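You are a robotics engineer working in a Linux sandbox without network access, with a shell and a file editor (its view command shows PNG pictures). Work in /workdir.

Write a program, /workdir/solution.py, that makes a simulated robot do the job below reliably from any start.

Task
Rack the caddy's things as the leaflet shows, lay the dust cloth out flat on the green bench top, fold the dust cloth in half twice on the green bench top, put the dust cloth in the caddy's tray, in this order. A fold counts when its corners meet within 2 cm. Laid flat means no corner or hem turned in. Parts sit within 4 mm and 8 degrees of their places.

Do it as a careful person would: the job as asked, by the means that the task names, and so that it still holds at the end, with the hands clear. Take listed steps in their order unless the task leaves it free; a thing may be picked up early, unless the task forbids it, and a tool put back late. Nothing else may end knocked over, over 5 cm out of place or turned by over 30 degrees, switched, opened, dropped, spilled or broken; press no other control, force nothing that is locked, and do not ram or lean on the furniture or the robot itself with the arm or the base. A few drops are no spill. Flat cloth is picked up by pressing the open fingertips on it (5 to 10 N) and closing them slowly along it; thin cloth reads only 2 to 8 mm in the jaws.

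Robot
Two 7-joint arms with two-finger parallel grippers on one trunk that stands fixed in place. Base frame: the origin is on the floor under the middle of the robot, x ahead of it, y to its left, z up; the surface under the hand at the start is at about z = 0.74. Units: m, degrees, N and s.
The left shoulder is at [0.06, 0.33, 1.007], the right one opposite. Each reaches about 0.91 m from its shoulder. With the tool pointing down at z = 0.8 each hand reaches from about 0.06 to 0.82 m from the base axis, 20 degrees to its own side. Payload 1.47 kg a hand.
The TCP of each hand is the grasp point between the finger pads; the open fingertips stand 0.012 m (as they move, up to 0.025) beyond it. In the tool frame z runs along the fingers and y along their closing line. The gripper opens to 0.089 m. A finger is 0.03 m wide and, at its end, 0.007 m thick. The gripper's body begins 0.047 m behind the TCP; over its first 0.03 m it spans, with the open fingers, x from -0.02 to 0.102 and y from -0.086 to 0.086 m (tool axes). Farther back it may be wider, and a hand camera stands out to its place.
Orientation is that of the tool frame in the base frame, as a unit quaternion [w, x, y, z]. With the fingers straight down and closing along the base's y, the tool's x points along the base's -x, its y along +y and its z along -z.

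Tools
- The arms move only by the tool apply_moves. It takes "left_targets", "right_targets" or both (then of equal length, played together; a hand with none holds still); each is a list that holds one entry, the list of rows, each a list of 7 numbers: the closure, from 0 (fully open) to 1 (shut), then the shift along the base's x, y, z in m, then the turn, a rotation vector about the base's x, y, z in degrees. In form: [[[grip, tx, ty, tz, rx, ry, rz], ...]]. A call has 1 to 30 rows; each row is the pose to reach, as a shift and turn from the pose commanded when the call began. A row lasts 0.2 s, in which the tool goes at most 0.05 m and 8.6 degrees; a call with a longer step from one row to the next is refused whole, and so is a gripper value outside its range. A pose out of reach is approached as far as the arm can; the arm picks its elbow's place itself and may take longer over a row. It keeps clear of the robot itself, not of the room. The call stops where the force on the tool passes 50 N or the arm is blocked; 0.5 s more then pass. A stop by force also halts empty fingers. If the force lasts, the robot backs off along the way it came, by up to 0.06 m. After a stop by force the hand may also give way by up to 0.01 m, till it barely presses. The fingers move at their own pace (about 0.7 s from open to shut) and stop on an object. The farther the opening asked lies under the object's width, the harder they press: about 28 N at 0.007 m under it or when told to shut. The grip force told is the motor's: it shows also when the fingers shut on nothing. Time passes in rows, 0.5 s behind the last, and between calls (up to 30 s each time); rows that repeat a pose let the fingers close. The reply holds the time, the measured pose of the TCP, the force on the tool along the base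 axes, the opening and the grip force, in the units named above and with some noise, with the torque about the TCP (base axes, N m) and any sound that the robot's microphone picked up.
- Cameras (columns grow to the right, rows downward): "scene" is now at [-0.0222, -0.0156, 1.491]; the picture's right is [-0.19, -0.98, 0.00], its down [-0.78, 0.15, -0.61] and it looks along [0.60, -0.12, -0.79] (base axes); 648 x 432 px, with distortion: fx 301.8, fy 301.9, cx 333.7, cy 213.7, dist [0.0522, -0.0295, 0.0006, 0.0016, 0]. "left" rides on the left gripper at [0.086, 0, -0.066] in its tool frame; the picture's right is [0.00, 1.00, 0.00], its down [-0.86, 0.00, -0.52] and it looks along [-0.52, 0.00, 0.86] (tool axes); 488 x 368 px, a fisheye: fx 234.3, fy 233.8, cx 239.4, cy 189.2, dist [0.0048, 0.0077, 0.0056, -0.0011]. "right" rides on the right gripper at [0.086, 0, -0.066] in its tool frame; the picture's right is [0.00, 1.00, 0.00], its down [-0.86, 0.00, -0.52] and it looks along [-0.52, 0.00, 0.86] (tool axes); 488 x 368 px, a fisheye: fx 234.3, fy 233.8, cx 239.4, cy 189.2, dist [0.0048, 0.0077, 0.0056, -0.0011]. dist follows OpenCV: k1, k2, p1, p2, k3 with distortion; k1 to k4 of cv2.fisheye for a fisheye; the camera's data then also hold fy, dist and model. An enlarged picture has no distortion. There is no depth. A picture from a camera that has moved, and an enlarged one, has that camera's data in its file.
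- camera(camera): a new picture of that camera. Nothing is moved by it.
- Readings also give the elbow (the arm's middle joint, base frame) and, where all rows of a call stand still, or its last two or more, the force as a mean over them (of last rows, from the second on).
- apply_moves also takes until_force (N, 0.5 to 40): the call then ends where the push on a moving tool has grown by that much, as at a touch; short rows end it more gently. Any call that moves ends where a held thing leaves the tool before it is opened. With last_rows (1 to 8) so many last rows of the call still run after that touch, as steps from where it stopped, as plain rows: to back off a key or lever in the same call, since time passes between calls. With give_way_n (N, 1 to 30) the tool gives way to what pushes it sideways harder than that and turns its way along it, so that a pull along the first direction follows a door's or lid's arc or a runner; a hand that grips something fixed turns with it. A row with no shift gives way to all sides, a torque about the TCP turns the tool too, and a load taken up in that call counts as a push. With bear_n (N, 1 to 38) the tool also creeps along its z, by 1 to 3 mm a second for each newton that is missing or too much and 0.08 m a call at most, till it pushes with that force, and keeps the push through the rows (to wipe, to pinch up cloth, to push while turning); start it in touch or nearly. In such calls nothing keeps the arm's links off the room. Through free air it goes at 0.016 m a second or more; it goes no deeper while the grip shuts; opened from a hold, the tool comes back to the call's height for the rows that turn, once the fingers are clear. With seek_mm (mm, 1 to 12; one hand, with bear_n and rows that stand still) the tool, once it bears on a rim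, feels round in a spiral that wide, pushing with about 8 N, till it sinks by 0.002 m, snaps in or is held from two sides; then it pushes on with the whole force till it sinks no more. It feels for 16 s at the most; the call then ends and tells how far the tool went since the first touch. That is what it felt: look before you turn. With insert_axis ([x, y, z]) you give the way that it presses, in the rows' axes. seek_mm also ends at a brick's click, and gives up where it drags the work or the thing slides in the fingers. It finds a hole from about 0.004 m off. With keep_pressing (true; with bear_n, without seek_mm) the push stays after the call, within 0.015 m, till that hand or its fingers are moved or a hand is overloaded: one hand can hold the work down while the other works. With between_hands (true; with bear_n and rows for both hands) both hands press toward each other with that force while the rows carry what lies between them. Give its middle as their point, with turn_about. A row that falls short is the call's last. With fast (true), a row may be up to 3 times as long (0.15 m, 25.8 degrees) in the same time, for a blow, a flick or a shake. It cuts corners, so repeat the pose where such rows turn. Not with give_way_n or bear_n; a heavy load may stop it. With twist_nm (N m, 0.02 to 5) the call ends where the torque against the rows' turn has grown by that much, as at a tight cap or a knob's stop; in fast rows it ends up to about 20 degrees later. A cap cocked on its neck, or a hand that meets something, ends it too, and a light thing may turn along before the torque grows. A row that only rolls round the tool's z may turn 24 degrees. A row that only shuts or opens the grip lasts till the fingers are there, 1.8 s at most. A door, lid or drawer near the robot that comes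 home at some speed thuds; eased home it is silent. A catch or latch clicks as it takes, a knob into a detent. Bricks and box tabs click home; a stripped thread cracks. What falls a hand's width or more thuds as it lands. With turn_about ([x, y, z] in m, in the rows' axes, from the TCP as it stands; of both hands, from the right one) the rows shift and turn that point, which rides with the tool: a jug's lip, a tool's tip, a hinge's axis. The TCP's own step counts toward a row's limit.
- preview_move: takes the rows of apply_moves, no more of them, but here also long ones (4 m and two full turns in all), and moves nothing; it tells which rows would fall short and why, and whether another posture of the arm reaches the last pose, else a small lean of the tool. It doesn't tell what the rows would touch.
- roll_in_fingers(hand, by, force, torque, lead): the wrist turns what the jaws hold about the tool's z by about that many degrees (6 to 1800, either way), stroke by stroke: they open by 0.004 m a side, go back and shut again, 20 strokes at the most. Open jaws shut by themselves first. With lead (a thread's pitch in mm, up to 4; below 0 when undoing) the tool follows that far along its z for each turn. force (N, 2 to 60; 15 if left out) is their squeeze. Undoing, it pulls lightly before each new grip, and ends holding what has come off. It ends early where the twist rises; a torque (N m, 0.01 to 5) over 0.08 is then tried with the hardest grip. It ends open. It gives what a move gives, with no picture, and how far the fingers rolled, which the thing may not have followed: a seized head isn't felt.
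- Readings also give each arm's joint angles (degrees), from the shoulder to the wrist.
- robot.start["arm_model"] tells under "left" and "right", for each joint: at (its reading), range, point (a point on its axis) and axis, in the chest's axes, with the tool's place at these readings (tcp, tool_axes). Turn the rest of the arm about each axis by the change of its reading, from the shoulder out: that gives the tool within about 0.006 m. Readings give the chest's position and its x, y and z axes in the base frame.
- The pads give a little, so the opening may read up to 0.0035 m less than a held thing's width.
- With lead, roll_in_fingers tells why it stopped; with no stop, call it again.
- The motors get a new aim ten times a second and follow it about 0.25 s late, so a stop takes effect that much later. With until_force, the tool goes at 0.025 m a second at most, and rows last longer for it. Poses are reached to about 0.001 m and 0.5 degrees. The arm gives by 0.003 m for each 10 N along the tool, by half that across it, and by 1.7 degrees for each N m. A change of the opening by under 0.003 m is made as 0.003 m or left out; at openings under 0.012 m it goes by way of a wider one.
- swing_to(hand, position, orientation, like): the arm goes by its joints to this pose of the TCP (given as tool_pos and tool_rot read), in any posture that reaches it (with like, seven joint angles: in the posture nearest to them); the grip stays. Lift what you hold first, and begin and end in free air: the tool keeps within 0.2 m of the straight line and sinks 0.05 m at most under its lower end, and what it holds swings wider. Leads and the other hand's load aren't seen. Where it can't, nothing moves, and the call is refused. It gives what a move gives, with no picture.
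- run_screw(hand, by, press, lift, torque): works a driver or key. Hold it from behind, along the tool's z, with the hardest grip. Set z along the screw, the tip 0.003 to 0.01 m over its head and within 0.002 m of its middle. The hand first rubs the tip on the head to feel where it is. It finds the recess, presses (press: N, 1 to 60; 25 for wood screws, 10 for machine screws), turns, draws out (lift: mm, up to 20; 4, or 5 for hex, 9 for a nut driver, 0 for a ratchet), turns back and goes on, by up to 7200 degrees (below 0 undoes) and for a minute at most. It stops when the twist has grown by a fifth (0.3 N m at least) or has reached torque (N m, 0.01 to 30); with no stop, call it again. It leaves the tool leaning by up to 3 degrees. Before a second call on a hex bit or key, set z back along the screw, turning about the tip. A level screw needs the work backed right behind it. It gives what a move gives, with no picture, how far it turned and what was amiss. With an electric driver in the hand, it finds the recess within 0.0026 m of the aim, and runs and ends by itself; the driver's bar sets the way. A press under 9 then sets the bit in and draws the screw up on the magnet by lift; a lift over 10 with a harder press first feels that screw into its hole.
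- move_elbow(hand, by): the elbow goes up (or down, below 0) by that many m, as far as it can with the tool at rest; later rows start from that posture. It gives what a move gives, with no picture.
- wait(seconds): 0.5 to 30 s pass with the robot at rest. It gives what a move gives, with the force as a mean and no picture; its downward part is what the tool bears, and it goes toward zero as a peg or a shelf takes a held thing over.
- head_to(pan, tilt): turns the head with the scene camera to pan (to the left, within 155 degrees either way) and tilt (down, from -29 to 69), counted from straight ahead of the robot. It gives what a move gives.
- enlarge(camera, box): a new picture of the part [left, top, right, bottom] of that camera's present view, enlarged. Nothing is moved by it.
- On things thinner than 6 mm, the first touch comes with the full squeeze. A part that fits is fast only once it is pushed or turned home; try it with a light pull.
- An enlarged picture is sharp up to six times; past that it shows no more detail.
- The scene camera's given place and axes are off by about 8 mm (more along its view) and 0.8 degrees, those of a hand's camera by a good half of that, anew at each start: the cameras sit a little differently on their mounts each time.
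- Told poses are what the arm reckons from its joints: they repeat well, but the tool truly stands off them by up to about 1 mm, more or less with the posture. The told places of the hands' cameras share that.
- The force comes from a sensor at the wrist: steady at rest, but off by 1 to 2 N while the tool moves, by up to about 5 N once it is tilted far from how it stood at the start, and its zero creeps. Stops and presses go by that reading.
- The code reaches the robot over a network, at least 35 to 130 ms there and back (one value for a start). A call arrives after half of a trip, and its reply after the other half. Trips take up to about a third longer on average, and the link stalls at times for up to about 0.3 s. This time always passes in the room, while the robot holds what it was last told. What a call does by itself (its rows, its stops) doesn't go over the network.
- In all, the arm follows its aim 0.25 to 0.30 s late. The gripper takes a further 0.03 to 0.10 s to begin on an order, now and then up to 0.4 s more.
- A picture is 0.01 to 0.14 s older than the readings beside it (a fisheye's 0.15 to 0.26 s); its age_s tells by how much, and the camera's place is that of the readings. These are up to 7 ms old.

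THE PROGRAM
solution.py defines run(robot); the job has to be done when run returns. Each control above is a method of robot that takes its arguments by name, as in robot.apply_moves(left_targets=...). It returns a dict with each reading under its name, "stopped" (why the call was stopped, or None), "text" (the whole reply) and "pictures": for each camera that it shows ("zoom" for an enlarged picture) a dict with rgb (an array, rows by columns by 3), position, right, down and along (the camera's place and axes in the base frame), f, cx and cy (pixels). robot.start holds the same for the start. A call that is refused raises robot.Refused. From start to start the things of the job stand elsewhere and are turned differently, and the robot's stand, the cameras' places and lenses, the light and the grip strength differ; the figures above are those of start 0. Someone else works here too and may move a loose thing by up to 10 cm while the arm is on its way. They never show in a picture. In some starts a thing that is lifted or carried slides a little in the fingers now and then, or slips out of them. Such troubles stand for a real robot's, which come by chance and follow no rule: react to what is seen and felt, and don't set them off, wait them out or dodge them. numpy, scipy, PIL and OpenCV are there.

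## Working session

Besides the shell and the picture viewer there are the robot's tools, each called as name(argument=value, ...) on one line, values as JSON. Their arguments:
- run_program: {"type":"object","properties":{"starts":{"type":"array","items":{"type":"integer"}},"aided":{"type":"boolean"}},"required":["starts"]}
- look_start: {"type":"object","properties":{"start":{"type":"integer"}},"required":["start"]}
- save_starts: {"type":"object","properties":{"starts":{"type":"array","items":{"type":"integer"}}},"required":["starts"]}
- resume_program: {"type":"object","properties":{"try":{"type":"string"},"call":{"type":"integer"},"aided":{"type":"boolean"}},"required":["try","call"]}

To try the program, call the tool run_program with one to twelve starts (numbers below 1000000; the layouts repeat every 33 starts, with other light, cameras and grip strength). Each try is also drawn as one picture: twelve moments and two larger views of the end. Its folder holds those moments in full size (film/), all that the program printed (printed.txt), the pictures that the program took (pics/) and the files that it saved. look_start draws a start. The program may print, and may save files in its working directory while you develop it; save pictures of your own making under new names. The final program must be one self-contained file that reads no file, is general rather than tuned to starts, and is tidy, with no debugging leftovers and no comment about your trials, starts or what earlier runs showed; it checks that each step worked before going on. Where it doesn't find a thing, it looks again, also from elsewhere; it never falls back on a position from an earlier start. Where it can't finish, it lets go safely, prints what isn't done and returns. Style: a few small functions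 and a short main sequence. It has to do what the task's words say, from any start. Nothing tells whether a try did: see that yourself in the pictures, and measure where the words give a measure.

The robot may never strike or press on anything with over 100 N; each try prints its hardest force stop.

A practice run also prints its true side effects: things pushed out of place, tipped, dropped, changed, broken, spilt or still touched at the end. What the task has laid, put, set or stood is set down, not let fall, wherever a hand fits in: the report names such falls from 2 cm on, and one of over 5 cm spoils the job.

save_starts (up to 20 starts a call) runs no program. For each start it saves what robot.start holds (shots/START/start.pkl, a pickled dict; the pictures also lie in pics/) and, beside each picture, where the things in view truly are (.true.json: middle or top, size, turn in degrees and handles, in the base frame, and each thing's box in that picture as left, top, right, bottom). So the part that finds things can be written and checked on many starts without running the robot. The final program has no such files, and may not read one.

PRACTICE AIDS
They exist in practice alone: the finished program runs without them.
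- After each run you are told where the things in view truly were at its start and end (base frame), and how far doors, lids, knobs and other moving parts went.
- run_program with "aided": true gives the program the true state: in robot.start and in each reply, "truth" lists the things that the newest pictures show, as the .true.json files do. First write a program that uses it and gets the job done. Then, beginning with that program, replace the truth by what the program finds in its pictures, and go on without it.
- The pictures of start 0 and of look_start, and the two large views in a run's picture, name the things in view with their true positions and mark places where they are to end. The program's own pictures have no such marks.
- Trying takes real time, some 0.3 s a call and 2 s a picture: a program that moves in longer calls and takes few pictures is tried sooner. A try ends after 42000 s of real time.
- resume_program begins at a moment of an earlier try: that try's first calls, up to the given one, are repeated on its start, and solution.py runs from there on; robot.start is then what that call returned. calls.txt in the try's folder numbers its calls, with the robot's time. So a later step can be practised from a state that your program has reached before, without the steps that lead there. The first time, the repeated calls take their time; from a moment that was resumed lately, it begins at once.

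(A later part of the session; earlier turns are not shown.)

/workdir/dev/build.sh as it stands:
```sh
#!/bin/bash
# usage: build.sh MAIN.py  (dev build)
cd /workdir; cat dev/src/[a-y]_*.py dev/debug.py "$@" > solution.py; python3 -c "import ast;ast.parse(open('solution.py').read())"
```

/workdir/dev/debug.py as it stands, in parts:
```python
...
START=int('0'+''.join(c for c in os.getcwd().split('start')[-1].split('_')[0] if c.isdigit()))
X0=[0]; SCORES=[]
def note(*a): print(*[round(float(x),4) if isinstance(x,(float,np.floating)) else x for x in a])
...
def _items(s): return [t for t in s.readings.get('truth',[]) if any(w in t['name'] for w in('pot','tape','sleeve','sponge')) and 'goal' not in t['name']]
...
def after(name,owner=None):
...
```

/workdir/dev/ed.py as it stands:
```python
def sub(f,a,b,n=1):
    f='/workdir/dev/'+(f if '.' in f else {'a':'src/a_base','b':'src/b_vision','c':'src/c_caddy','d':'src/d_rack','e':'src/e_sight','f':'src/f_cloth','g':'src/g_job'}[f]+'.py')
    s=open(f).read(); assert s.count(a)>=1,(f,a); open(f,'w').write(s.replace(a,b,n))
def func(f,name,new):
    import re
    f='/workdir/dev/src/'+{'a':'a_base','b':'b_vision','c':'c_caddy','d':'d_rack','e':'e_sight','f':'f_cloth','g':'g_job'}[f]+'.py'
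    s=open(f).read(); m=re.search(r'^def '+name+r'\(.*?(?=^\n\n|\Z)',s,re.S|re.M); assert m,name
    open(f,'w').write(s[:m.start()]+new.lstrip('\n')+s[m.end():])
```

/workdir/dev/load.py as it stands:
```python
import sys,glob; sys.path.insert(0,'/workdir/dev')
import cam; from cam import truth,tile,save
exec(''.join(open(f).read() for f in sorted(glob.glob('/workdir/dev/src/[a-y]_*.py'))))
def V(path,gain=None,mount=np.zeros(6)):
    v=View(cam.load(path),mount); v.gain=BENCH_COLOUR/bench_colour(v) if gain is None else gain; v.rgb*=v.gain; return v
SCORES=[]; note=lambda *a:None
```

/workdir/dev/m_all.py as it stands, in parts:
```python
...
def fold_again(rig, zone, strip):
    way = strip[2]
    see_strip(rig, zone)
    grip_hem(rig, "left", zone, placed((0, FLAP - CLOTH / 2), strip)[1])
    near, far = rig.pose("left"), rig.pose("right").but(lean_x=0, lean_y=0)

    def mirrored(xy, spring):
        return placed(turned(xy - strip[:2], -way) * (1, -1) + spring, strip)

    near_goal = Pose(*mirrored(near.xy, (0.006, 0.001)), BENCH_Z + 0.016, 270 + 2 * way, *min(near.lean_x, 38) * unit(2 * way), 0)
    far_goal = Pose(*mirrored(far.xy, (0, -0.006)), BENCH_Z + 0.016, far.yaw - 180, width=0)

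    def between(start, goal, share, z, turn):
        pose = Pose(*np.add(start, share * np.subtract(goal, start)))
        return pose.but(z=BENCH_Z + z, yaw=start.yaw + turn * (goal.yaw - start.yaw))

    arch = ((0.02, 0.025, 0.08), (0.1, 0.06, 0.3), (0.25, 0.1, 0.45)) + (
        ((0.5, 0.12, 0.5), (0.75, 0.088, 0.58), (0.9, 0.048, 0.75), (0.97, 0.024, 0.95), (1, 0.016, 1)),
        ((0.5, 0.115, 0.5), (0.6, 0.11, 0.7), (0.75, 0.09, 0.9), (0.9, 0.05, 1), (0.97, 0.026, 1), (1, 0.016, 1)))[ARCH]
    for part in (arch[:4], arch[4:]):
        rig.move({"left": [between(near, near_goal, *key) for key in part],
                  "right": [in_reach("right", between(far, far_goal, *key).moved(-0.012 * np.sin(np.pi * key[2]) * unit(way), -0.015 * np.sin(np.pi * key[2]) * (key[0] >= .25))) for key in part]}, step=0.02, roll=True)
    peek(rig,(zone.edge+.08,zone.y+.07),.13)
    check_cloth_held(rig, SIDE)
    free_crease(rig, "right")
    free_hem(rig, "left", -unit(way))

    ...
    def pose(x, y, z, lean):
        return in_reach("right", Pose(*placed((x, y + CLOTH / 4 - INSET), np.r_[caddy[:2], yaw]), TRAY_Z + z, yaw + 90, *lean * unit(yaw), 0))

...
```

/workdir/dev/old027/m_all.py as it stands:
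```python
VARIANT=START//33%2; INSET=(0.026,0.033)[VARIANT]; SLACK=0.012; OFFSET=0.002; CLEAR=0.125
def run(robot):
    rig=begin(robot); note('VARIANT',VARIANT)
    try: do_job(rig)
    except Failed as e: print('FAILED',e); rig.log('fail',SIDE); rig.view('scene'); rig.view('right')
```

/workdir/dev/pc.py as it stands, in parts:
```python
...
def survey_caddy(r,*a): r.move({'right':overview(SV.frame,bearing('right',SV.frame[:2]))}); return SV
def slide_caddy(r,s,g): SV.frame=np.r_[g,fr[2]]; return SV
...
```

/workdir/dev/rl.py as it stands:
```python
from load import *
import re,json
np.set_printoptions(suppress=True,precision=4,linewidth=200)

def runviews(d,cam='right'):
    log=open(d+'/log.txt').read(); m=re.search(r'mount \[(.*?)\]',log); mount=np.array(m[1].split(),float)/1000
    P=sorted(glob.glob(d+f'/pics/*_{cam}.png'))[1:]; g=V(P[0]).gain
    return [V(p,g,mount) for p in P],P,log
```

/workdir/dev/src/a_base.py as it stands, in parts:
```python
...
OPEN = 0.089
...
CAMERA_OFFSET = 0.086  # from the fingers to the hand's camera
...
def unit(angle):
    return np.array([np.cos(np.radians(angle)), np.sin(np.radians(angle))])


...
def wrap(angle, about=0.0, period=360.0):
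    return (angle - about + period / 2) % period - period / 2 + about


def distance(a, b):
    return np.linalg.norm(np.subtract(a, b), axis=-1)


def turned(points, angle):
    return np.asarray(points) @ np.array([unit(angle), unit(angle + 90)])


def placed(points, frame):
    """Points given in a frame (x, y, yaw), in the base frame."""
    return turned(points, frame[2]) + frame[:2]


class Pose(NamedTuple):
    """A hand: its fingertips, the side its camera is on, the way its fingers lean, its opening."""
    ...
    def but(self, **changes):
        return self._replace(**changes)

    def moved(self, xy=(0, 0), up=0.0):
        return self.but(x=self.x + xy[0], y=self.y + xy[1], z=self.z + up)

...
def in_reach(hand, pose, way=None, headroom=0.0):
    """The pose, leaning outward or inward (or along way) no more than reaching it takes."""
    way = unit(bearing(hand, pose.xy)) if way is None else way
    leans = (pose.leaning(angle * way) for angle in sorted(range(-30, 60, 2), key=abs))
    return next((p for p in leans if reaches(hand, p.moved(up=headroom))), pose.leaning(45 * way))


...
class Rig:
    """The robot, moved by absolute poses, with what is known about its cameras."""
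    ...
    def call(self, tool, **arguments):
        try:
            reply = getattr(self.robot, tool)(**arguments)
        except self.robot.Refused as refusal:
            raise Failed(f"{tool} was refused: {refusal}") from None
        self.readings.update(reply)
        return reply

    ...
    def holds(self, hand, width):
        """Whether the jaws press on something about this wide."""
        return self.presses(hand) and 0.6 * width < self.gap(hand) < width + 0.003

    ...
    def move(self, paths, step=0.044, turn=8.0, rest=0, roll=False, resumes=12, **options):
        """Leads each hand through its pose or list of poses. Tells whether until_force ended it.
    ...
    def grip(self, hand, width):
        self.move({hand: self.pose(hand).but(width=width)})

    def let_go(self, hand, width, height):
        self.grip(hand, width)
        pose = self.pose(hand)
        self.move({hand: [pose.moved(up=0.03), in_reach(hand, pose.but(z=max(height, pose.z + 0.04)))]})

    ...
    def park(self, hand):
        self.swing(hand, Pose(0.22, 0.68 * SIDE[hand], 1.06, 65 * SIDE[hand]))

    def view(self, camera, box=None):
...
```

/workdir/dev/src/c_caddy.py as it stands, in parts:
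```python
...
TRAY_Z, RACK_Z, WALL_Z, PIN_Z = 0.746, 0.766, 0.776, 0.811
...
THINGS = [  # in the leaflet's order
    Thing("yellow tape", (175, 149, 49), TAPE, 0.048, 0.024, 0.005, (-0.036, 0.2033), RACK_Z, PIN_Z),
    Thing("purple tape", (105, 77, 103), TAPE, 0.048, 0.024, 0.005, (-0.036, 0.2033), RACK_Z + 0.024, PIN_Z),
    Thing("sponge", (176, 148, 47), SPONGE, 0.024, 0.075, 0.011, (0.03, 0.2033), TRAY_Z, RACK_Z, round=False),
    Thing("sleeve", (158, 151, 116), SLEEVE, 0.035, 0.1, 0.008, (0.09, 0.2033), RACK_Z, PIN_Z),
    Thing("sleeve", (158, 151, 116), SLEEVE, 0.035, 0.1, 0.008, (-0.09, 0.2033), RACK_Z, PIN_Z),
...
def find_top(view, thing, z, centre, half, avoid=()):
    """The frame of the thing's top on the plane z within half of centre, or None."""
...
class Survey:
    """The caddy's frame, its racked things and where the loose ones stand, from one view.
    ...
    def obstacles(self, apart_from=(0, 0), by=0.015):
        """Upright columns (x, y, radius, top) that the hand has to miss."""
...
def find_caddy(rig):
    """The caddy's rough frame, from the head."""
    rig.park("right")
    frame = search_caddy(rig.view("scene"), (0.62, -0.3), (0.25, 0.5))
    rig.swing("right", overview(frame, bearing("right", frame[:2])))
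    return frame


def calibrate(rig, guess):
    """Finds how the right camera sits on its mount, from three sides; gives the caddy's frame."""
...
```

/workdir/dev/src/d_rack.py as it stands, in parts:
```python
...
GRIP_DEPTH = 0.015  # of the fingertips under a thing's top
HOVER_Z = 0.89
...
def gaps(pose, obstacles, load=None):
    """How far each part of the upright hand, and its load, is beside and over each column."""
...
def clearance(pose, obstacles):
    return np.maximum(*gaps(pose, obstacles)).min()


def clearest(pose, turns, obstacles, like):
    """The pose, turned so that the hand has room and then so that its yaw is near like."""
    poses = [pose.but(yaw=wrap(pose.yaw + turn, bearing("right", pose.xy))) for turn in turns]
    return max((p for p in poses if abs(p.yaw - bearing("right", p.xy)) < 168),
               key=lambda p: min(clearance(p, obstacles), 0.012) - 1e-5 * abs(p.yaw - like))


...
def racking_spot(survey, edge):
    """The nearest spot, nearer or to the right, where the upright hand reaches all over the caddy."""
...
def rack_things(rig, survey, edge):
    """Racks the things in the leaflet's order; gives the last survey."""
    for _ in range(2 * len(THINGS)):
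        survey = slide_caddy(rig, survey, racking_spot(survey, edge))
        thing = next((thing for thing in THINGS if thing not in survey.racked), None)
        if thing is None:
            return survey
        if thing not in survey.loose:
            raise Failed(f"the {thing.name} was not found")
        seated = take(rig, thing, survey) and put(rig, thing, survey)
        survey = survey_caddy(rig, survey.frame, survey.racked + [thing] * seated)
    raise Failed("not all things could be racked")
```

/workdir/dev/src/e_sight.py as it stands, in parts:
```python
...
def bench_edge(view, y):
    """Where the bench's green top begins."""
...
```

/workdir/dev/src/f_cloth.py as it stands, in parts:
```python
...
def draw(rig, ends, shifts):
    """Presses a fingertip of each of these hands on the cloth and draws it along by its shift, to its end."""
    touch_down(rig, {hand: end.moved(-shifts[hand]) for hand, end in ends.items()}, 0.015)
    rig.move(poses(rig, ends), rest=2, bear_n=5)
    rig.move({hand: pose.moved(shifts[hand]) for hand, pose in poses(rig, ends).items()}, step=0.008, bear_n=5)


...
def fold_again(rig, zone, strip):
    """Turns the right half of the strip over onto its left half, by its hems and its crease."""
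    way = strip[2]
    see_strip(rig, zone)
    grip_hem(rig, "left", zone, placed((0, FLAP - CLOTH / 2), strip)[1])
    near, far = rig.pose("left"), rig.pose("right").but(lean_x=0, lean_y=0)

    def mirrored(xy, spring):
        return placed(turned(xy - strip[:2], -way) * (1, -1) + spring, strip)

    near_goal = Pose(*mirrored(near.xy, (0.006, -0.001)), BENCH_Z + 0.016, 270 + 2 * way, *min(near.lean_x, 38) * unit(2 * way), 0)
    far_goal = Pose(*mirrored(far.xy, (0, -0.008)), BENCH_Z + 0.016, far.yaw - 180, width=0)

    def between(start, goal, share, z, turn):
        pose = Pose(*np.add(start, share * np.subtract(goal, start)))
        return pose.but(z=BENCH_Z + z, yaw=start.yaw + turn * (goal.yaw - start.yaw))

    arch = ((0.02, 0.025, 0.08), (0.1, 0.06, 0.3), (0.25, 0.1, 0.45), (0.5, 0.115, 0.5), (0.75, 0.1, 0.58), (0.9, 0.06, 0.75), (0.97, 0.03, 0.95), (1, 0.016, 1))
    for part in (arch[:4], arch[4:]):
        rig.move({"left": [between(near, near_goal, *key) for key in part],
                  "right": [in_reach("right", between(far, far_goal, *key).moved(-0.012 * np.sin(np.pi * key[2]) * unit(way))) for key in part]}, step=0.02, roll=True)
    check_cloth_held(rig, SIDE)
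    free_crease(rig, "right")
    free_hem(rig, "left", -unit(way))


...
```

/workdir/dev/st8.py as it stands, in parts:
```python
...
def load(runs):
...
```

View /tmp/a.png

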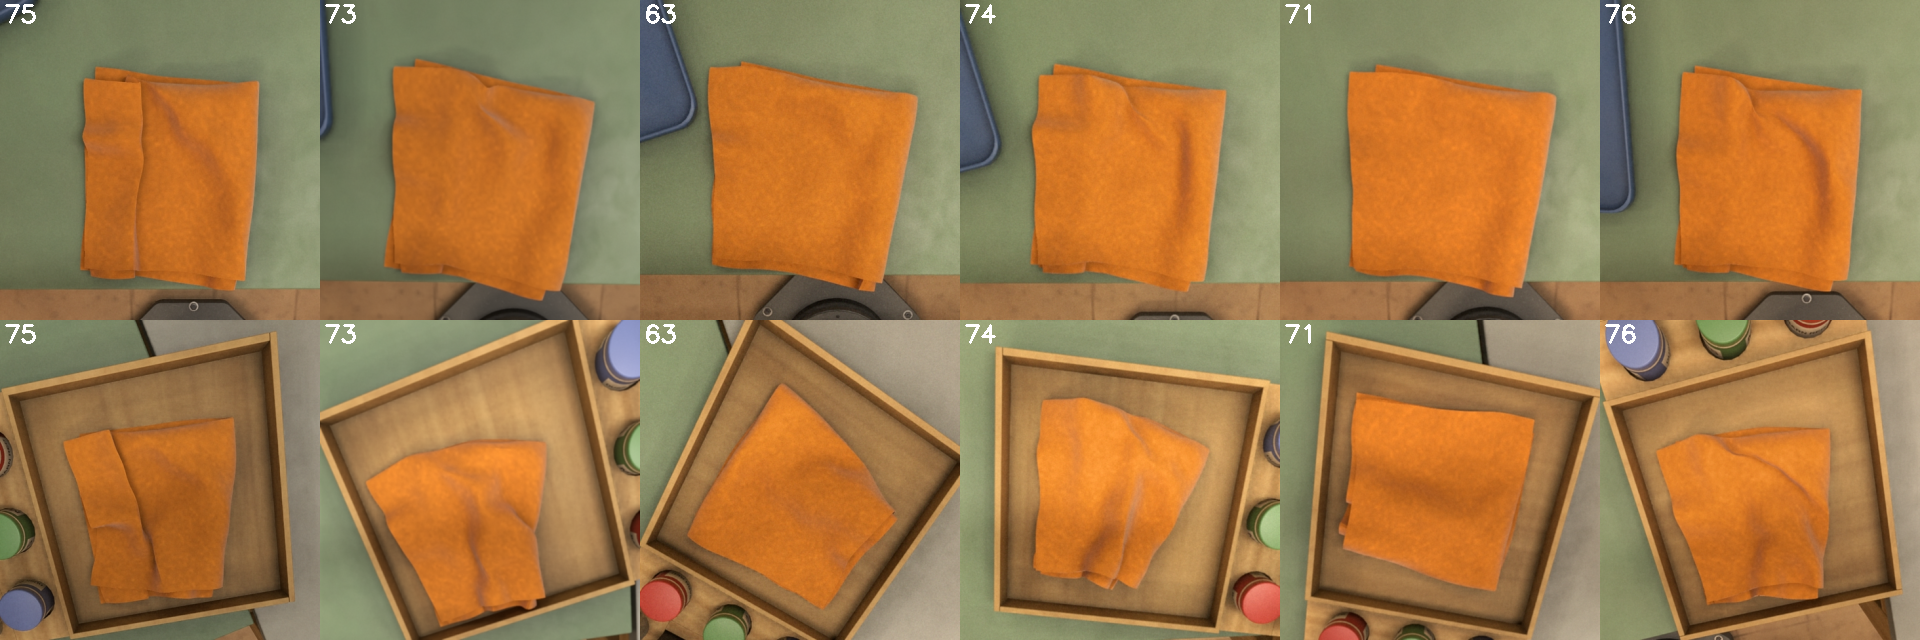

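```bash
cd /workdir; cat > dev/lost.py <<'E'
import sys,glob,re
n=0
for run in sys.argv[1].split(','):
  for d in sorted(glob.glob(f'/workdir/runs/{run}_start*')):
    try: L=open(d+'/log.txt').read().split('\n')
    except: continue
    out=[];name='';k=0
    if any(l.startswith('take') for l in L): n+=1
    for l in L:
        if l.startswith('RACKED'): break
        if 'left the tool' in l: k+=1
        m=re.match(r'take (.*?) (True|False|ok|\d).*? w(\S+) g(\S+)',l)
        if m:
            name=m[1]+f'(w{float(m[3])*1000:.0f},g{float(m[4]):.0f})'
            if m[2]=='False' or k: out.append(f'{name}:take{m[2]}~{k}')
            k=0
        m=re.match(r'(LOST|PUT BACK|insert ok)',l)
        if m:
            if m[1]!='insert ok' or k: out.append(f'{name}:{m[1]}~{k}')
            k=0
    if out: print(d[14:],*out[:7])
print(n)
E
dev/py lost.py 021,022,023,024,025,027,028,029 | cut -c1-330; grep -h "take sleeve" runs/02[789]_start*/log.txt | sed 's/.* w/w/' | sort | awk '{printf "%s %s; ",$1,$2}' | sed 's/w0.0//g'
```

```text
021_start0 :LOST~1
021_start38 :LOST~1
021_start52 :LOST~2 :LOST~1
021_start9 :LOST~1
023_start28 :LOST~1
023_start47 :LOST~1 :LOST~1
023_start52 :LOST~1
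024_start14 :LOST~1
024_start29 :LOST~1
024_start44 :LOST~1 :LOST~1
024_start59 :LOST~2
025_start14 :LOST~1
025_start59 :PUT BACK~0 :LOST~1
027_start111 :LOST~1
027_start66 :LOST~1
027_start67 :LOST~1
027_start69 :LOST~1
028_start17 yellow tape(w48,g17):LOST~1 sponge(w18,g16):LOST~1
028_start22 sleeve(w28,g5):takeTrue~1
028_start25 sleeve(w28,g4):takeTrue~1
029_start21 sponge(w19,g16):PUT BACK~0
029_start58 sleeve(w28,g4):takeTrue~2
029_start60 yellow tape(w46,g17):LOST~1 yellow tape(w62,g0):takeFalse~0 yellow tape(w62,g0):takeFalse~0 yellow tape(w62,g0):takeFalse~0 yellow tape(w62,g0):takeFalse~0 yellow tape(w62,g0):takeFalse~0 yellow tape(w62,g0):takeFalse~0
029_start71 sleeve(w27,g15):LOST~1 sleeve(w27,g6):LOST~1 sleeve(w24,g15):LOST~1 sleeve(w28,g3):takeTrue~2 sleeve(w49,g0):takeFalse~4 sleeve(w24,g15):LOST~2 sleeve(w28,g3):takeTrue~10
029_start73 sleeve(w28,g7):takeTrue~10 sleeve(w28,g7):LOST~1
84
take sleeve; take sleeve; take sleeve; take sleeve; take sleeve; take sleeve; take sleeve; take sleeve; take sleeve; take sleeve; take sleeve; take sleeve; take sleeve; take sleeve; take sleeve; take sleeve; take sleeve; take sleeve; take sleeve; take sleeve; take sleeve; take sleeve; take sleeve; take sleeve; take sleeve; take sleeve; 232 g16.4; 245 g14.7; 245 g14.9; 269 g14.8; 269 g5.5; 275 g5.0; 275 g7.2; 276 g3.3; 276 g3.8; 276 g8.8; 279 g4.8; 28 g3.8; 28 g3.9; 28 g4.0; 28 g4.2; 281 g3.3; 281 g3.3; 281 g3.5; 281 g3.7; 281 g3.7; 281 g4.0; 283 g3.1; 283 g3.2; 283 g3.4; 283 g3.6; 283 g3.7; 283 g4.0; 283 g4.0; 283 g4.0; 283 g4.0; 283 g4.3; 283 g4.5; 284 g3.0; 284 g4.0; 284 g4.1; 284 g4.1; 284 g4.4; 284 g5.2; 285 g3.1; 285 g3.2; 285 g3.4; 285 g3.4; 285 g3.6; 285 g3.8; 287 g3.7; 287 g4.5; 287 g5.3; 288 g3.8; 289 g3.6; 289 g3.7; 289 g4.2; 493 g0.0; 
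```

```bash
cd /workdir/dev; cat > l.py <<'E'
from rl import *
import types
fr=np.array([0.5785,-0.3305,150.67]); sv=Survey.__new__(Survey); sv.frame=fr; sv.racked=[]
P=[(-81,16),(40,0),(0,-73),(72,74),(-1,73),(73,-72),(-73,-73),(-74,73)]
sv.loose={t:np.r_[placed(np.array(p)/1000,fr),0] for t,p in zip(THINGS,P)}
t=THINGS[0]; spot=sv.loose[t]; ob=sv.obstacles(spot[:2])
for w in (.062,.054):
  for yaw in range(-170,170,15):
    p=Pose(*spot[:2],TRAY_Z+t.height-GRIP_DEPTH,yaw,width=w); g=np.maximum(*gaps(p,ob)); i,j=np.unravel_index(g.argmin(),g.shape)
    print(yaw,round(g.min()*1000),f'p{i}',(turned(ob[j,:2]-fr[:2],-fr[2])*1000).round().astype(int),end='; ')
  print()
E
./py l.py; ls ../runs/029_start60/pics | sed -n 14,30p | tr '\n' ' '; sed -n 17,32p ../runs/029_start60/calls.txt | tr '\n' ';'; ls ../runs/029_start60/film
```

```text
-170 -18 p3 [-1 73]; -155 -18 p3 [-1 73]; -140 -18 p3 [-1 73]; -125 -18 p3 [-1 73]; -110 -15 p3 [-1 73]; -95 -7 p3 [-1 73]; -80 -5 p3 [-1 73]; -65 -8 p1 [-74  73]; -50 -16 p1 [-74  73]; -35 -15 p1 [-74  73]; -20 -17 p1 [-74  73]; -5 -7 p2 [-74  73]; 10 -3 p0 [-115   42]; 25 -3 p0 [-115   42]; 40 -3 p0 [-115   42]; 55 -3 p0 [-115   31]; 70 -3 p0 [-115   21]; 85 -7 p3 [-1 73]; 100 -5 p3 [-1 73]; 115 -11 p3 [-1 73]; 130 -18 p3 [-1 73]; 145 -18 p3 [-1 73]; 160 -18 p3 [-1 73]; 
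-170 -18 p3 [-1 73]; -155 -18 p3 [-1 73]; -140 -18 p3 [-1 73]; -125 -18 p3 [-1 73]; -110 -15 p3 [-1 73]; -95 -7 p3 [-1 73]; -80 -5 p3 [-1 73]; -65 -8 p1 [-74  73]; -50 -12 p1 [-74  73]; -35 -11 p1 [-74  73]; -20 -13 p1 [-74  73]; -5 -7 p2 [-74  73]; 10 -1 p0 [-115   31]; 25 -3 p0 [-115   31]; 40 -3 p0 [-115   31]; 55 -3 p0 [-115   31]; 70 -3 p0 [-115   21]; 85 -7 p3 [-1 73]; 100 -5 p3 [-1 73]; 115 -11 p3 [-1 73]; 130 -18 p3 [-1 73]; 145 -18 p3 [-1 73]; 160 -18 p3 [-1 73]; 
015_right.png 018_right.json 018_right.png 019_scene.json 019_scene.png 021_right.json 021_right.png 029_right.json 029_right.png 034_right.json 034_right.png 037_right.json 037_right.png 044_right.json 044_right.png 047_right.json 047_right.png 17 32.2 s camera;18 34.0 s apply_moves;19 35.7 s apply_moves;20 37.4 s apply_moves;21 41.5 s apply_moves;22 44.5 s apply_moves;23 44.5 s camera;24 45.6 s apply_moves;25 46.5 s apply_moves;26 48.7 s apply_moves;27 48.7 s camera;28 52.2 s apply_moves;29 52.2 s camera;30 54.0 s apply_moves;31 55.5 s apply_moves;32 56.3 s apply_moves;00_0s.png
01_14s.png
02_29s.png
03_52s.png
04_69s.png
05_86s.png
06_103s.png
07_124s.png
08_148s.png
09_183s.png
10_217s.png
11_232s.png
```

```bash
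cd /workdir/dev; cat > l.py <<'E'
from ed import *
sub('f','''    arch = ((0.02, 0.025, 0.08), (0.1, 0.06, 0.3), (0.25, 0.1, 0.45), (0.5, 0.115, 0.5), (0.75, 0.1, 0.58), (0.9, 0.06, 0.75), (0.97, 0.03, 0.95), (1, 0.016, 1))
    for part in (arch[:4], arch[4:]):
        rig.move({"left": [between(near, near_goal, *key) for key in part],
                  "right": [in_reach("right", between(far, far_goal, *key).moved(-0.012 * np.sin(np.pi * key[2]) * unit(way))) for key in part]}, step=0.02, roll=True)
''','''    arch = ((0.02, 0.025, 0.08), (0.1, 0.06, 0.3), (0.25, 0.1, 0.45), (0.5, 0.115, 0.5), (0.6, 0.11, 0.7), (0.75, 0.09, 0.9), (0.9, 0.05, 1), (0.97, 0.026, 1), (1, 0.016, 1))
    for part in (arch[:4], arch[4:]):
        rig.move({"left": [between(near, near_goal, *key) for key in part],
                  "right": [in_reach("right", between(far, far_goal, *key).moved(-0.012 * np.sin(np.pi * key[2]) * unit(way), -0.015 * np.sin(np.pi * key[2]) * (key[0] >= 0.25))) for key in part]}, step=0.02, roll=True)
''')
sub('f','(0.006, -0.001))','(0.006, 0.002))')
sub('f','(0, -0.008))','(0, -0.006))')
E
./py l.py; cp m_all.py m_029.py; cat > m_sl.py <<'E'

def do_job(rig):
    rig.park("left"); rig.call("head_to", pan=0, tilt=50)
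    survey = survey_caddy(rig, calibrate(rig, find_caddy(rig)))
    survey = slide_caddy(rig, survey, racking_spot(survey, X0[0]))
    for thing,widths,slow in ((THINGS[3],(.027,),0),(THINGS[4],(.027,),1),(THINGS[3],(.023,),0),(THINGS[4],(.019,),0),(THINGS[3],(.031,),0),(THINGS[4],(.023,),1)):
        spot, top = survey.loose[thing], TRAY_Z + thing.height
        hold = Pose(*spot[:2], top - GRIP_DEPTH, spot[2], width=thing.width + 0.014)
        hold = clearest(hold, range(0, 360, 5), survey.obstacles(spot[:2]), rig.pose("right").yaw)
        rig.move({"right": [hold.but(z=HOVER_Z), hold]})
        out=[]
        def rd(r): out.append(f"{r['right_gripper_width']*1000:.1f}/{r['right_grip_force']:.0f}"+('~' if r.get('stopped') else ''))
        def rows(ws,dz=0): rd(rig.call('apply_moves',right_targets=[[[1-w/OPEN,0,0,dz,0,0,0] for w in ws]]))
        w=widths[0]
        rows(np.linspace(.043,w,6) if slow else [w])
        for k in range(3): rd(rig.call('wait',seconds=.5))
        out.append('up')
        for k in range(2): rows([w],.004)
        for k in range(2): rd(rig.call('wait',seconds=.5))
        rig.view('right'); out.append('z%s'%[round(t['centre'][2]*1000) for t in _items(rig) if 'sleeve' in t['name']])
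        rig.widths['right']=w; rig.move({'right':hold.but(width=w)})
        print('GRIP',w,slow,*out)
        rig.let_go("right", hold.width, HOVER_Z)
        survey = survey_caddy(rig, survey.frame)
    yield
E
./build.sh dev/m_sl.py
```

```text
(no output)
```

run_program(starts=[71,73,58,22], aided=true)

```text
start 71: the program ran to its end; ended at 149 s after 117 calls; force stops 0; side effects: none; picture: runs/030_start71/film.png
truly, at the start (base frame, m): blue tester pot middle [0.785, -0.399, 0.774], turned 158.0 degrees; green tester pot middle [0.731, -0.535, 0.774], turned 158.0 degrees; red tester pot middle [0.595, -0.481, 0.774], turned 158.0 degrees; roller sleeve middle [0.622, -0.413, 0.796], turned 68.0 degrees; roller sleeve middle [0.649, -0.345, 0.796], turned 68.0 degrees; yellow edging tape middle [0.675, -0.477, 0.758], turned 68.0 degrees; purple edging tape middle [0.705, -0.403, 0.758], turned 68.0 degrees; sanding sponge middle [0.758, -0.467, 0.783], turned -22.0 degrees; dust cloth middle [0.604, 0.391, 0.757], its own corners [[0.715, 0.502, 0.745], [0.504, 0.492, 0.745], [0.481, 0.29, 0.755], [0.708, 0.293, 0.745]], 42% lying open; green bench top top [0.671, 0.03, 0.74], turned -90.0 degrees; leaflet middle [0.799, 0.004, 0.873], turned -86.0 degrees
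truly, at the end (base frame, m): blue tester pot middle [0.742, -0.397, 0.774], turned 160.0 degrees; green tester pot middle [0.699, -0.534, 0.774], turned 161.0 degrees; red tester pot middle [0.561, -0.485, 0.774], turned 161.0 degrees; roller sleeve middle [0.582, -0.415, 0.796], turned 70.0 degrees; roller sleeve middle [0.605, -0.345, 0.796], turned 64.0 degrees; yellow edging tape middle [0.641, -0.478, 0.758], turned 70.0 degrees; purple edging tape middle [0.665, -0.402, 0.758], turned 70.0 degrees; sanding sponge middle [0.718, -0.466, 0.783], turned -19.0 degrees; dust cloth middle [0.604, 0.391, 0.757], its own corners [[0.715, 0.502, 0.745], [0.504, 0.492, 0.745], [0.481, 0.29, 0.755], [0.708, 0.293, 0.745]], 42% lying open; green bench top top [0.671, 0.03, 0.74], turned -90.0 degrees; caddy's tray top [0.648, -0.44, 0.746], turned 69.0 degrees

start 73: the program ran to its end; ended at 134 s after 107 calls; force stops 0; side effects: none; picture: runs/030_start73/film.png
truly, at the start (base frame, m): blue tester pot middle [0.424, -0.289, 0.774], turned -80.0 degrees; green tester pot middle [0.568, -0.265, 0.774], turned -80.0 degrees; red tester pot middle [0.592, -0.409, 0.774], turned -80.0 degrees; roller sleeve middle [0.52, -0.421, 0.796], turned -170.0 degrees; roller sleeve middle [0.448, -0.433, 0.796], turned -170.0 degrees; yellow edging tape middle [0.547, -0.342, 0.758], turned -170.0 degrees; purple edging tape middle [0.468, -0.355, 0.758], turned -170.0 degrees; sanding sponge middle [0.496, -0.277, 0.783], turned 100.0 degrees; dust cloth middle [0.6, 0.289, 0.757], its own corners [[0.718, 0.391, 0.745], [0.507, 0.397, 0.745], [0.469, 0.197, 0.755], [0.697, 0.183, 0.745]], 42% lying open; green bench top top [0.671, -0.02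, 0.74], turned -90.0 degrees; caddy's tray top [0.508, -0.349, 0.746], turned -170.0 degrees; cloth tray middle [0.6, 0.287, 0.748], turned -93.0 degrees; leaflet middle [0.808, -0.07, 0.873], turned -95.0 degrees; paint caddy middle [0.517, -0.405, 0.775], turned -170.0 degrees
truly, at the end (base frame, m): blue tester pot middle [0.424, -0.289, 0.774], turned -80.0 degrees; green tester pot middle [0.568, -0.265, 0.774], turned -80.0 degrees; red tester pot middle [0.592, -0.408, 0.774], turned -80.0 degrees; roller sleeve middle [0.522, -0.42, 0.796], turned -171.0 degrees; roller sleeve middle [0.449, -0.429, 0.796], turned -170.0 degrees; yellow edging tape middle [0.547, -0.342, 0.758], turned -170.0 degrees; purple edging tape middle [0.468, -0.355, 0.758], turned -170.0 degrees; sanding sponge middle [0.496, -0.277, 0.783], turned 100.0 degrees; dust cloth middle [0.6, 0.289, 0.757], its own corners [[0.718, 0.391, 0.745], [0.507, 0.397, 0.745], [0.469, 0.197, 0.755], [0.697, 0.183, 0.745]], 42% lying open; green bench top top [0.671, -0.02, 0.74], turned -90.0 degrees; caddy's tray top [0.508, -0.349, 0.746], turned -170.0 degrees

start 58: the program ran to its end; ended at 144 s after 116 calls; force stops 0; side effects: none; picture: runs/030_start58/film.png
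truly, at the start (base frame, m): blue tester pot middle [0.608, -0.199, 0.774], turned -99.0 degrees; green tester pot middle [0.753, -0.222, 0.774], turned -99.0 degrees; red tester pot middle [0.73, -0.366, 0.774], turned -99.0 degrees; roller sleeve middle [0.658, -0.355, 0.796], turned 171.0 degrees; roller sleeve middle [0.586, -0.343, 0.796], turned 171.0 degrees; yellow edging tape middle [0.709, -0.289, 0.758], turned 171.0 degrees; purple edging tape middle [0.629, -0.276, 0.758], turned 171.0 degrees; sanding sponge middle [0.68, -0.21, 0.783], turned 81.0 degrees; dust cloth middle [0.714, 0.413, 0.757], its own corners [[0.841, 0.505, 0.745], [0.631, 0.528, 0.745], [0.577, 0.331, 0.755], [0.802, 0.299, 0.745]], 43% lying open; green bench top top [0.821, 0.03, 0.74], turned -90.0 degrees; caddy's tray top [0.669, -0.282, 0.746], turned 171.0 degrees; paint caddy middle [0.66, -0.339, 0.775], turned 171.0 degrees
truly, at the end (base frame, m): blue tester pot middle [0.594, -0.198, 0.774], turned -99.0 degrees; green tester pot middle [0.739, -0.221, 0.774], turned -99.0 degrees; red tester pot middle [0.716, -0.364, 0.774], turned -99.0 degrees; roller sleeve middle [0.644, -0.351, 0.796], turned 171.0 degrees; roller sleeve middle [0.572, -0.341, 0.796], turned 171.0 degrees; yellow edging tape middle [0.695, -0.288, 0.758], turned 171.0 degrees; purple edging tape middle [0.615, -0.275, 0.758], turned 171.0 degrees; sanding sponge middle [0.666, -0.21, 0.783], turned 81.0 degrees; dust cloth middle [0.714, 0.413, 0.757], its own corners [[0.841, 0.505, 0.745], [0.631, 0.528, 0.745], [0.577, 0.331, 0.755], [0.802, 0.299, 0.745]], 43% lying open; green bench top top [0.821, 0.03, 0.74], turned -90.0 degrees; caddy's tray top [0.654, -0.281, 0.746], turned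 171.0 degrees

start 22: the program ran to its end; ended at 146 s after 118 calls; force stops 0; side effects: none; picture: runs/030_start22/film.png
truly, at the start (base frame, m): blue tester pot middle [0.574, -0.645, 0.774], turned 54.0 degrees; green tester pot middle [0.455, -0.56, 0.774], turned 54.0 degrees; red tester pot middle [0.54, -0.441, 0.774], turned 54.0 degrees; roller sleeve middle [0.6, -0.484, 0.796], turned -36.0 degrees; roller sleeve middle [0.659, -0.526, 0.796], turned -36.0 degrees; yellow edging tape middle [0.524, -0.52, 0.758], turned -36.0 degrees; purple edging tape middle [0.59, -0.566, 0.758], turned -36.0 degrees; sanding sponge middle [0.514, -0.602, 0.783], turned -126.0 degrees; dust cloth middle [0.645, 0.242, 0.757], its own corners [[0.751, 0.356, 0.745], [0.541, 0.339, 0.745], [0.525, 0.135, 0.755], [0.753, 0.147, 0.745]], 43% lying open; green bench top top [0.771, -0.02, 0.74], turned -90.0 degrees; caddy's tray top [0.557, -0.543, 0.746], turned -36.0 degrees; paint caddy middle [0.59, -0.497, 0.775], turned -36.0 degrees; cloth tray middle [0.645, 0.24, 0.748], turned -86.0 degrees
truly, at the end (base frame, m): blue tester pot middle [0.563, -0.646, 0.774], turned 55.0 degrees; green tester pot middle [0.443, -0.56, 0.774], turned 54.0 degrees; red tester pot middle [0.528, -0.442, 0.774], turned 54.0 degrees; roller sleeve middle [0.588, -0.487, 0.796], turned -38.0 degrees; roller sleeve middle [0.649, -0.53, 0.796], turned -35.0 degrees; yellow edging tape middle [0.513, -0.521, 0.758], turned -36.0 degrees; purple edging tape middle [0.579, -0.568, 0.758], turned -36.0 degrees; sanding sponge middle [0.503, -0.603, 0.783], turned -126.0 degrees; dust cloth middle [0.645, 0.242, 0.757], its own corners [[0.751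, 0.356, 0.745], [0.541, 0.339, 0.745], [0.525, 0.135, 0.755], [0.753, 0.147, 0.745]], 43% lying open; green bench top top [0.771, -0.02, 0.74], turned -90.0 degrees; caddy's tray top [0.545, -0.544, 0.746], turned -36.0 degrees
```

```bash
cd /workdir; for s in 71 73 58 22; do echo $s; grep "^GRIP\|^Stopped" runs/030_start$s/log.txt; done
```

```text
71
GRIP 0.027 0 26.2/15 27.6/2 28.3/3 28.3/3 up 28.0/3 28.0/3 28.0/3 28.0/3 z[796, 804]
GRIP 0.027 1 28.0/6~ 30.1/2 23.4/13 26.2/17 up 26.9/7 27.6/3 30.4/6 30.4/0 z[796, 796]
GRIP 0.023 0 25.2/6 25.2/7 25.2/7 25.2/6 up 25.2/6 25.2/6 25.2/7 25.2/6 z[804, 796]
GRIP 0.019 0 22.7/12 22.7/12 22.7/12 22.7/12 up 22.4/12 22.4/12 22.4/12 22.4/12 z[796, 803]
GRIP 0.031 0 31.5/1 31.5/2 31.5/2 31.5/0 up 31.5/2 33.6/0 30.8/2 30.8/2 z[796, 803]
GRIP 0.023 1 25.2/7 25.2/7 25.2/7 25.2/6 up 25.2/6 25.2/6 25.2/7 25.2/6 z[803, 796]
73
GRIP 0.027 0 29.2/5~ 30.0/1 28.4/3 34.0/2 up 28.1/8~ 28.9/10~ 30.5/0 30.5/4 z[796, 796]
GRIP 0.027 1 28.9/11~ 28.1/9 28.4/11 29.2/10 up 28.9/9 28.4/6~ 28.4/4 28.4/5 z[796, 796]
GRIP 0.023 0 25.7/9 25.7/9 25.7/9 25.7/9 up 25.7/9 25.7/9 25.7/8 25.7/9 z[803, 796]
GRIP 0.019 0 23.2/15 23.2/15 23.2/16 23.2/16 up 23.2/16 23.2/16 23.2/16 23.2/16 z[796, 803]
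GRIP 0.031 0 32.4/2~ 32.7/6 31.6/2 31.6/2 up 31.6/1 31.6/2 31.6/2 31.6/2 z[803, 796]
GRIP 0.023 1 25.7/11 25.1/10 25.1/10 25.1/10 up 25.1/9 25.1/10 25.1/10 25.1/9 z[796, 803]
58
GRIP 0.027 0 28.0/3 28.0/4 28.0/4 28.0/4 up 28.0/4 28.0/4 28.0/4 28.0/4 z[796, 803]
GRIP 0.027 1 28.8/6~ 28.0/4 28.0/4 28.0/4 up 28.0/4 28.0/4 28.0/4 28.0/4 z[804, 796]
GRIP 0.023 0 23.6/10 26.8/9 25.6/9 24.8/7 up 24.8/8 24.8/8 24.8/7 24.8/8 z[804, 796]
GRIP 0.019 0 22.4/13 22.4/13 22.4/13 22.4/14 up 22.4/13 22.4/14 22.4/14 22.4/14 z[802, 796]
GRIP 0.031 0 31.6/2 31.6/2 31.6/2 31.6/2 up 31.6/1 31.6/1 31.6/1 31.6/2 z[804, 796]
GRIP 0.023 1 24.8/8 24.8/8 24.8/8 24.8/8 up 24.8/8 24.8/8 24.8/8 24.8/8 z[796, 803]
22
GRIP 0.027 0 27.5/0 28.5/4 28.5/3 28.5/4 up 28.5/4 28.5/4 28.5/4 28.5/4 z[796, 805]
GRIP 0.027 1 28.2/8~ 31.7/1 30.4/0 22.7/15 up 28.2/7~ 28.5/9~ 30.1/3 22.7/14 z[796, 796]
GRIP 0.023 0 25.0/9 25.3/8 25.3/8 25.3/8 up 25.0/8 25.0/9 25.0/8 25.0/8 z[796, 803]
GRIP 0.019 0 22.7/14 22.7/14 22.7/15 22.7/15 up 22.7/14 22.7/14 22.7/14 22.7/14 z[803, 796]
GRIP 0.031 0 31.4/2 31.4/2 31.4/2 31.4/2 up 31.4/2 31.4/2 31.4/2 31.4/2 z[796, 803]
GRIP 0.023 1 25.0/8 25.0/8 25.0/9 25.0/9 up 25.0/8 25.0/9 25.0/8 25.0/8 z[803, 796]
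```

```bash
cd /workdir/dev; cat > l.py <<'E'
from ed import *
sub('c','0.035, 0.1, 0.008,','0.035, 0.1, 0.014,',2)
func('d','take','''
def free_hold(thing, spot, obstacles, like):
    hold = Pose(*spot[:2], TRAY_Z + thing.height - GRIP_DEPTH, spot[2], width=thing.width + 0.014)
    return clearest(hold, range(0, 360, 5 if thing.round else 180), obstacles, like)


def make_room(rig, thing, hold, obstacles):
    """Draws a hemmed-in tape by its top to a spot nearby where the fingers fit round it."""
    def merit(shift):
        way = np.linspace(hold.xy, hold.xy + shift, 4)[1:, None]
        overlap = thing.radius - np.min(distance(way, obstacles[:, :2]) - obstacles[:, 2])
        room = clearance(free_hold(thing, (*way[-1, 0], 0), obstacles, hold.yaw), obstacles)
        return min(room, 0.006) - max(overlap, 0) - 0.03 * distance(shift, 0)

    shift = max((length * unit(angle) for length in (0.015, 0.03, 0.045) for angle in range(0, 360, 20)), key=merit)
    start = clearest(hold.but(width=0.024).moved(up=GRIP_DEPTH), range(0, 360, 10), obstacles, hold.yaw)
    draw(rig, {"right": start.moved(shift)}, {"right": shift})
    rig.move({"right": rig.pose("right").but(z=HOVER_Z)})


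def take(rig, thing, survey):
    """Picks the thing up; tells whether that worked."""
    spot, top = survey.loose[thing], TRAY_Z + thing.height
    obstacles = survey.obstacles(spot[:2])
    hold = free_hold(thing, spot, obstacles, rig.pose("right").yaw)
    if top < WALL_Z and clearance(hold, obstacles) < 0:
        make_room(rig, thing, hold, obstacles)
        return False
    rig.move({"right": in_reach("right", hold.moved(-CAMERA_OFFSET * unit(hold.yaw)).but(z=HOVER_Z))}, rest=1)
    seen = find_top(rig.view("right"), thing, top, spot[:2], 0.01)
    if seen is None or distance(seen[:2], spot[:2]) > 0.008:
        return False
    hold = hold.but(x=seen[0], y=seen[1], yaw=hold.yaw if thing.round else wrap(seen[2], hold.yaw, 180))
    rig.move({"right": [hold.but(z=HOVER_Z), hold.but(z=top + 0.012)]})
    if not rig.move({"right": hold}, until_force=5):
        rig.grip("right", thing.width - thing.squeeze)
        if rig.holds("right", thing.width):
            return True
    rig.let_go("right", hold.width, HOVER_Z)
    return False
''')
E
./py l.py; cat > m_drop.py <<'E'

RNG=np.random.default_rng(START+int(os.environ.get('SEED',0))); DROPPED=set(); ARM=[None]
_carry=carry; _mv=Rig.move
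def carry(rig,thing,end,survey):
    if thing not in DROPPED and RNG.random()<PDROP: ARM[0]=thing; DROPPED.add(thing)
    _carry(rig,thing,end,survey)
def mv(s,paths,*a,**k):
    if ARM[0] is None: return _mv(s,paths,*a,**k)
    thing,ARM[0]=ARM[0],None; P=np.array([s.pose('right'),*paths['right']])
    rows=np.vstack([np.linspace(p,q,int(np.ceil(max(1,distance(p[:3],q[:3])/.025,abs(p[3]-q[3])/8)))+1)[1:] for p,q in zip(P,P[1:])])
    n=RNG.integers(1,len(rows)+1); rows=np.vstack([rows,rows[-1:],rows[-1:]]); rows[n:,6]=thing.width+.004
    print('DROP',thing.name,n,'of',len(rows)-2,'foot',round((rows[n-1,2]+GRIP_DEPTH-thing.height-TRAY_Z)*1000))
    return _mv(s,{'right':rows},step=.04,turn=8.4)
Rig.move=mv; PDROP=.6
@after('make_room')
def _(r,s,t,h,o): note('NOTE made room')
def do_job(rig):
    rig.park("left"); rig.call("head_to", pan=0, tilt=50)
    survey = survey_caddy(rig, calibrate(rig, find_caddy(rig)))
    rack_things(rig, survey, bench_edge(rig.view("scene"), 0))
    yield
E
sed -i 's/for _ in range(2 \* len(THINGS)):/for _ in range(3 * len(THINGS)):/' src/d_rack.py
sed -i 's/+(f"T{t\[.tilt.\]}" if t\[.tilt.\]>3 else ..)/+(f"T{t['"'tilt'"']}z{round((t['"'centre'"'][2]-.746)*1000)}" if t['"'tilt'"']>3 else "")/' debug.py; grep -n "cerr" debug.py | cut -c200-520; ./build.sh dev/m_drop.py; python3 - <<'E'
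import json,glob
T=json.load(open(glob.glob('/workdir/shots/3/pics/*scene.true.json')[0])); T=T if isinstance(T,list) else T['things']
print([t for t in T if 'pot' in t['name']][0])
E
```

```text
(t['centre'][:2]-f[:2],-f[2])*1000)}".replace(' ','')+(f"T{t['tilt']}z{round((t['centre'][2]-.746)*1000)}" if t['tilt']>3 else "") for t in sorted(_items(s),key=lambda t:t['name'])))
{'name': 'blue tester pot', 'centre': [0.771, -0.338, 0.774], 'size': [0.042, 0.042, 0.056], 'yaw': 156.0, 'tilt': 0, 'foot_top_z': [0.746, 0.802], 'box': [452, 154, 471, 174]}
```

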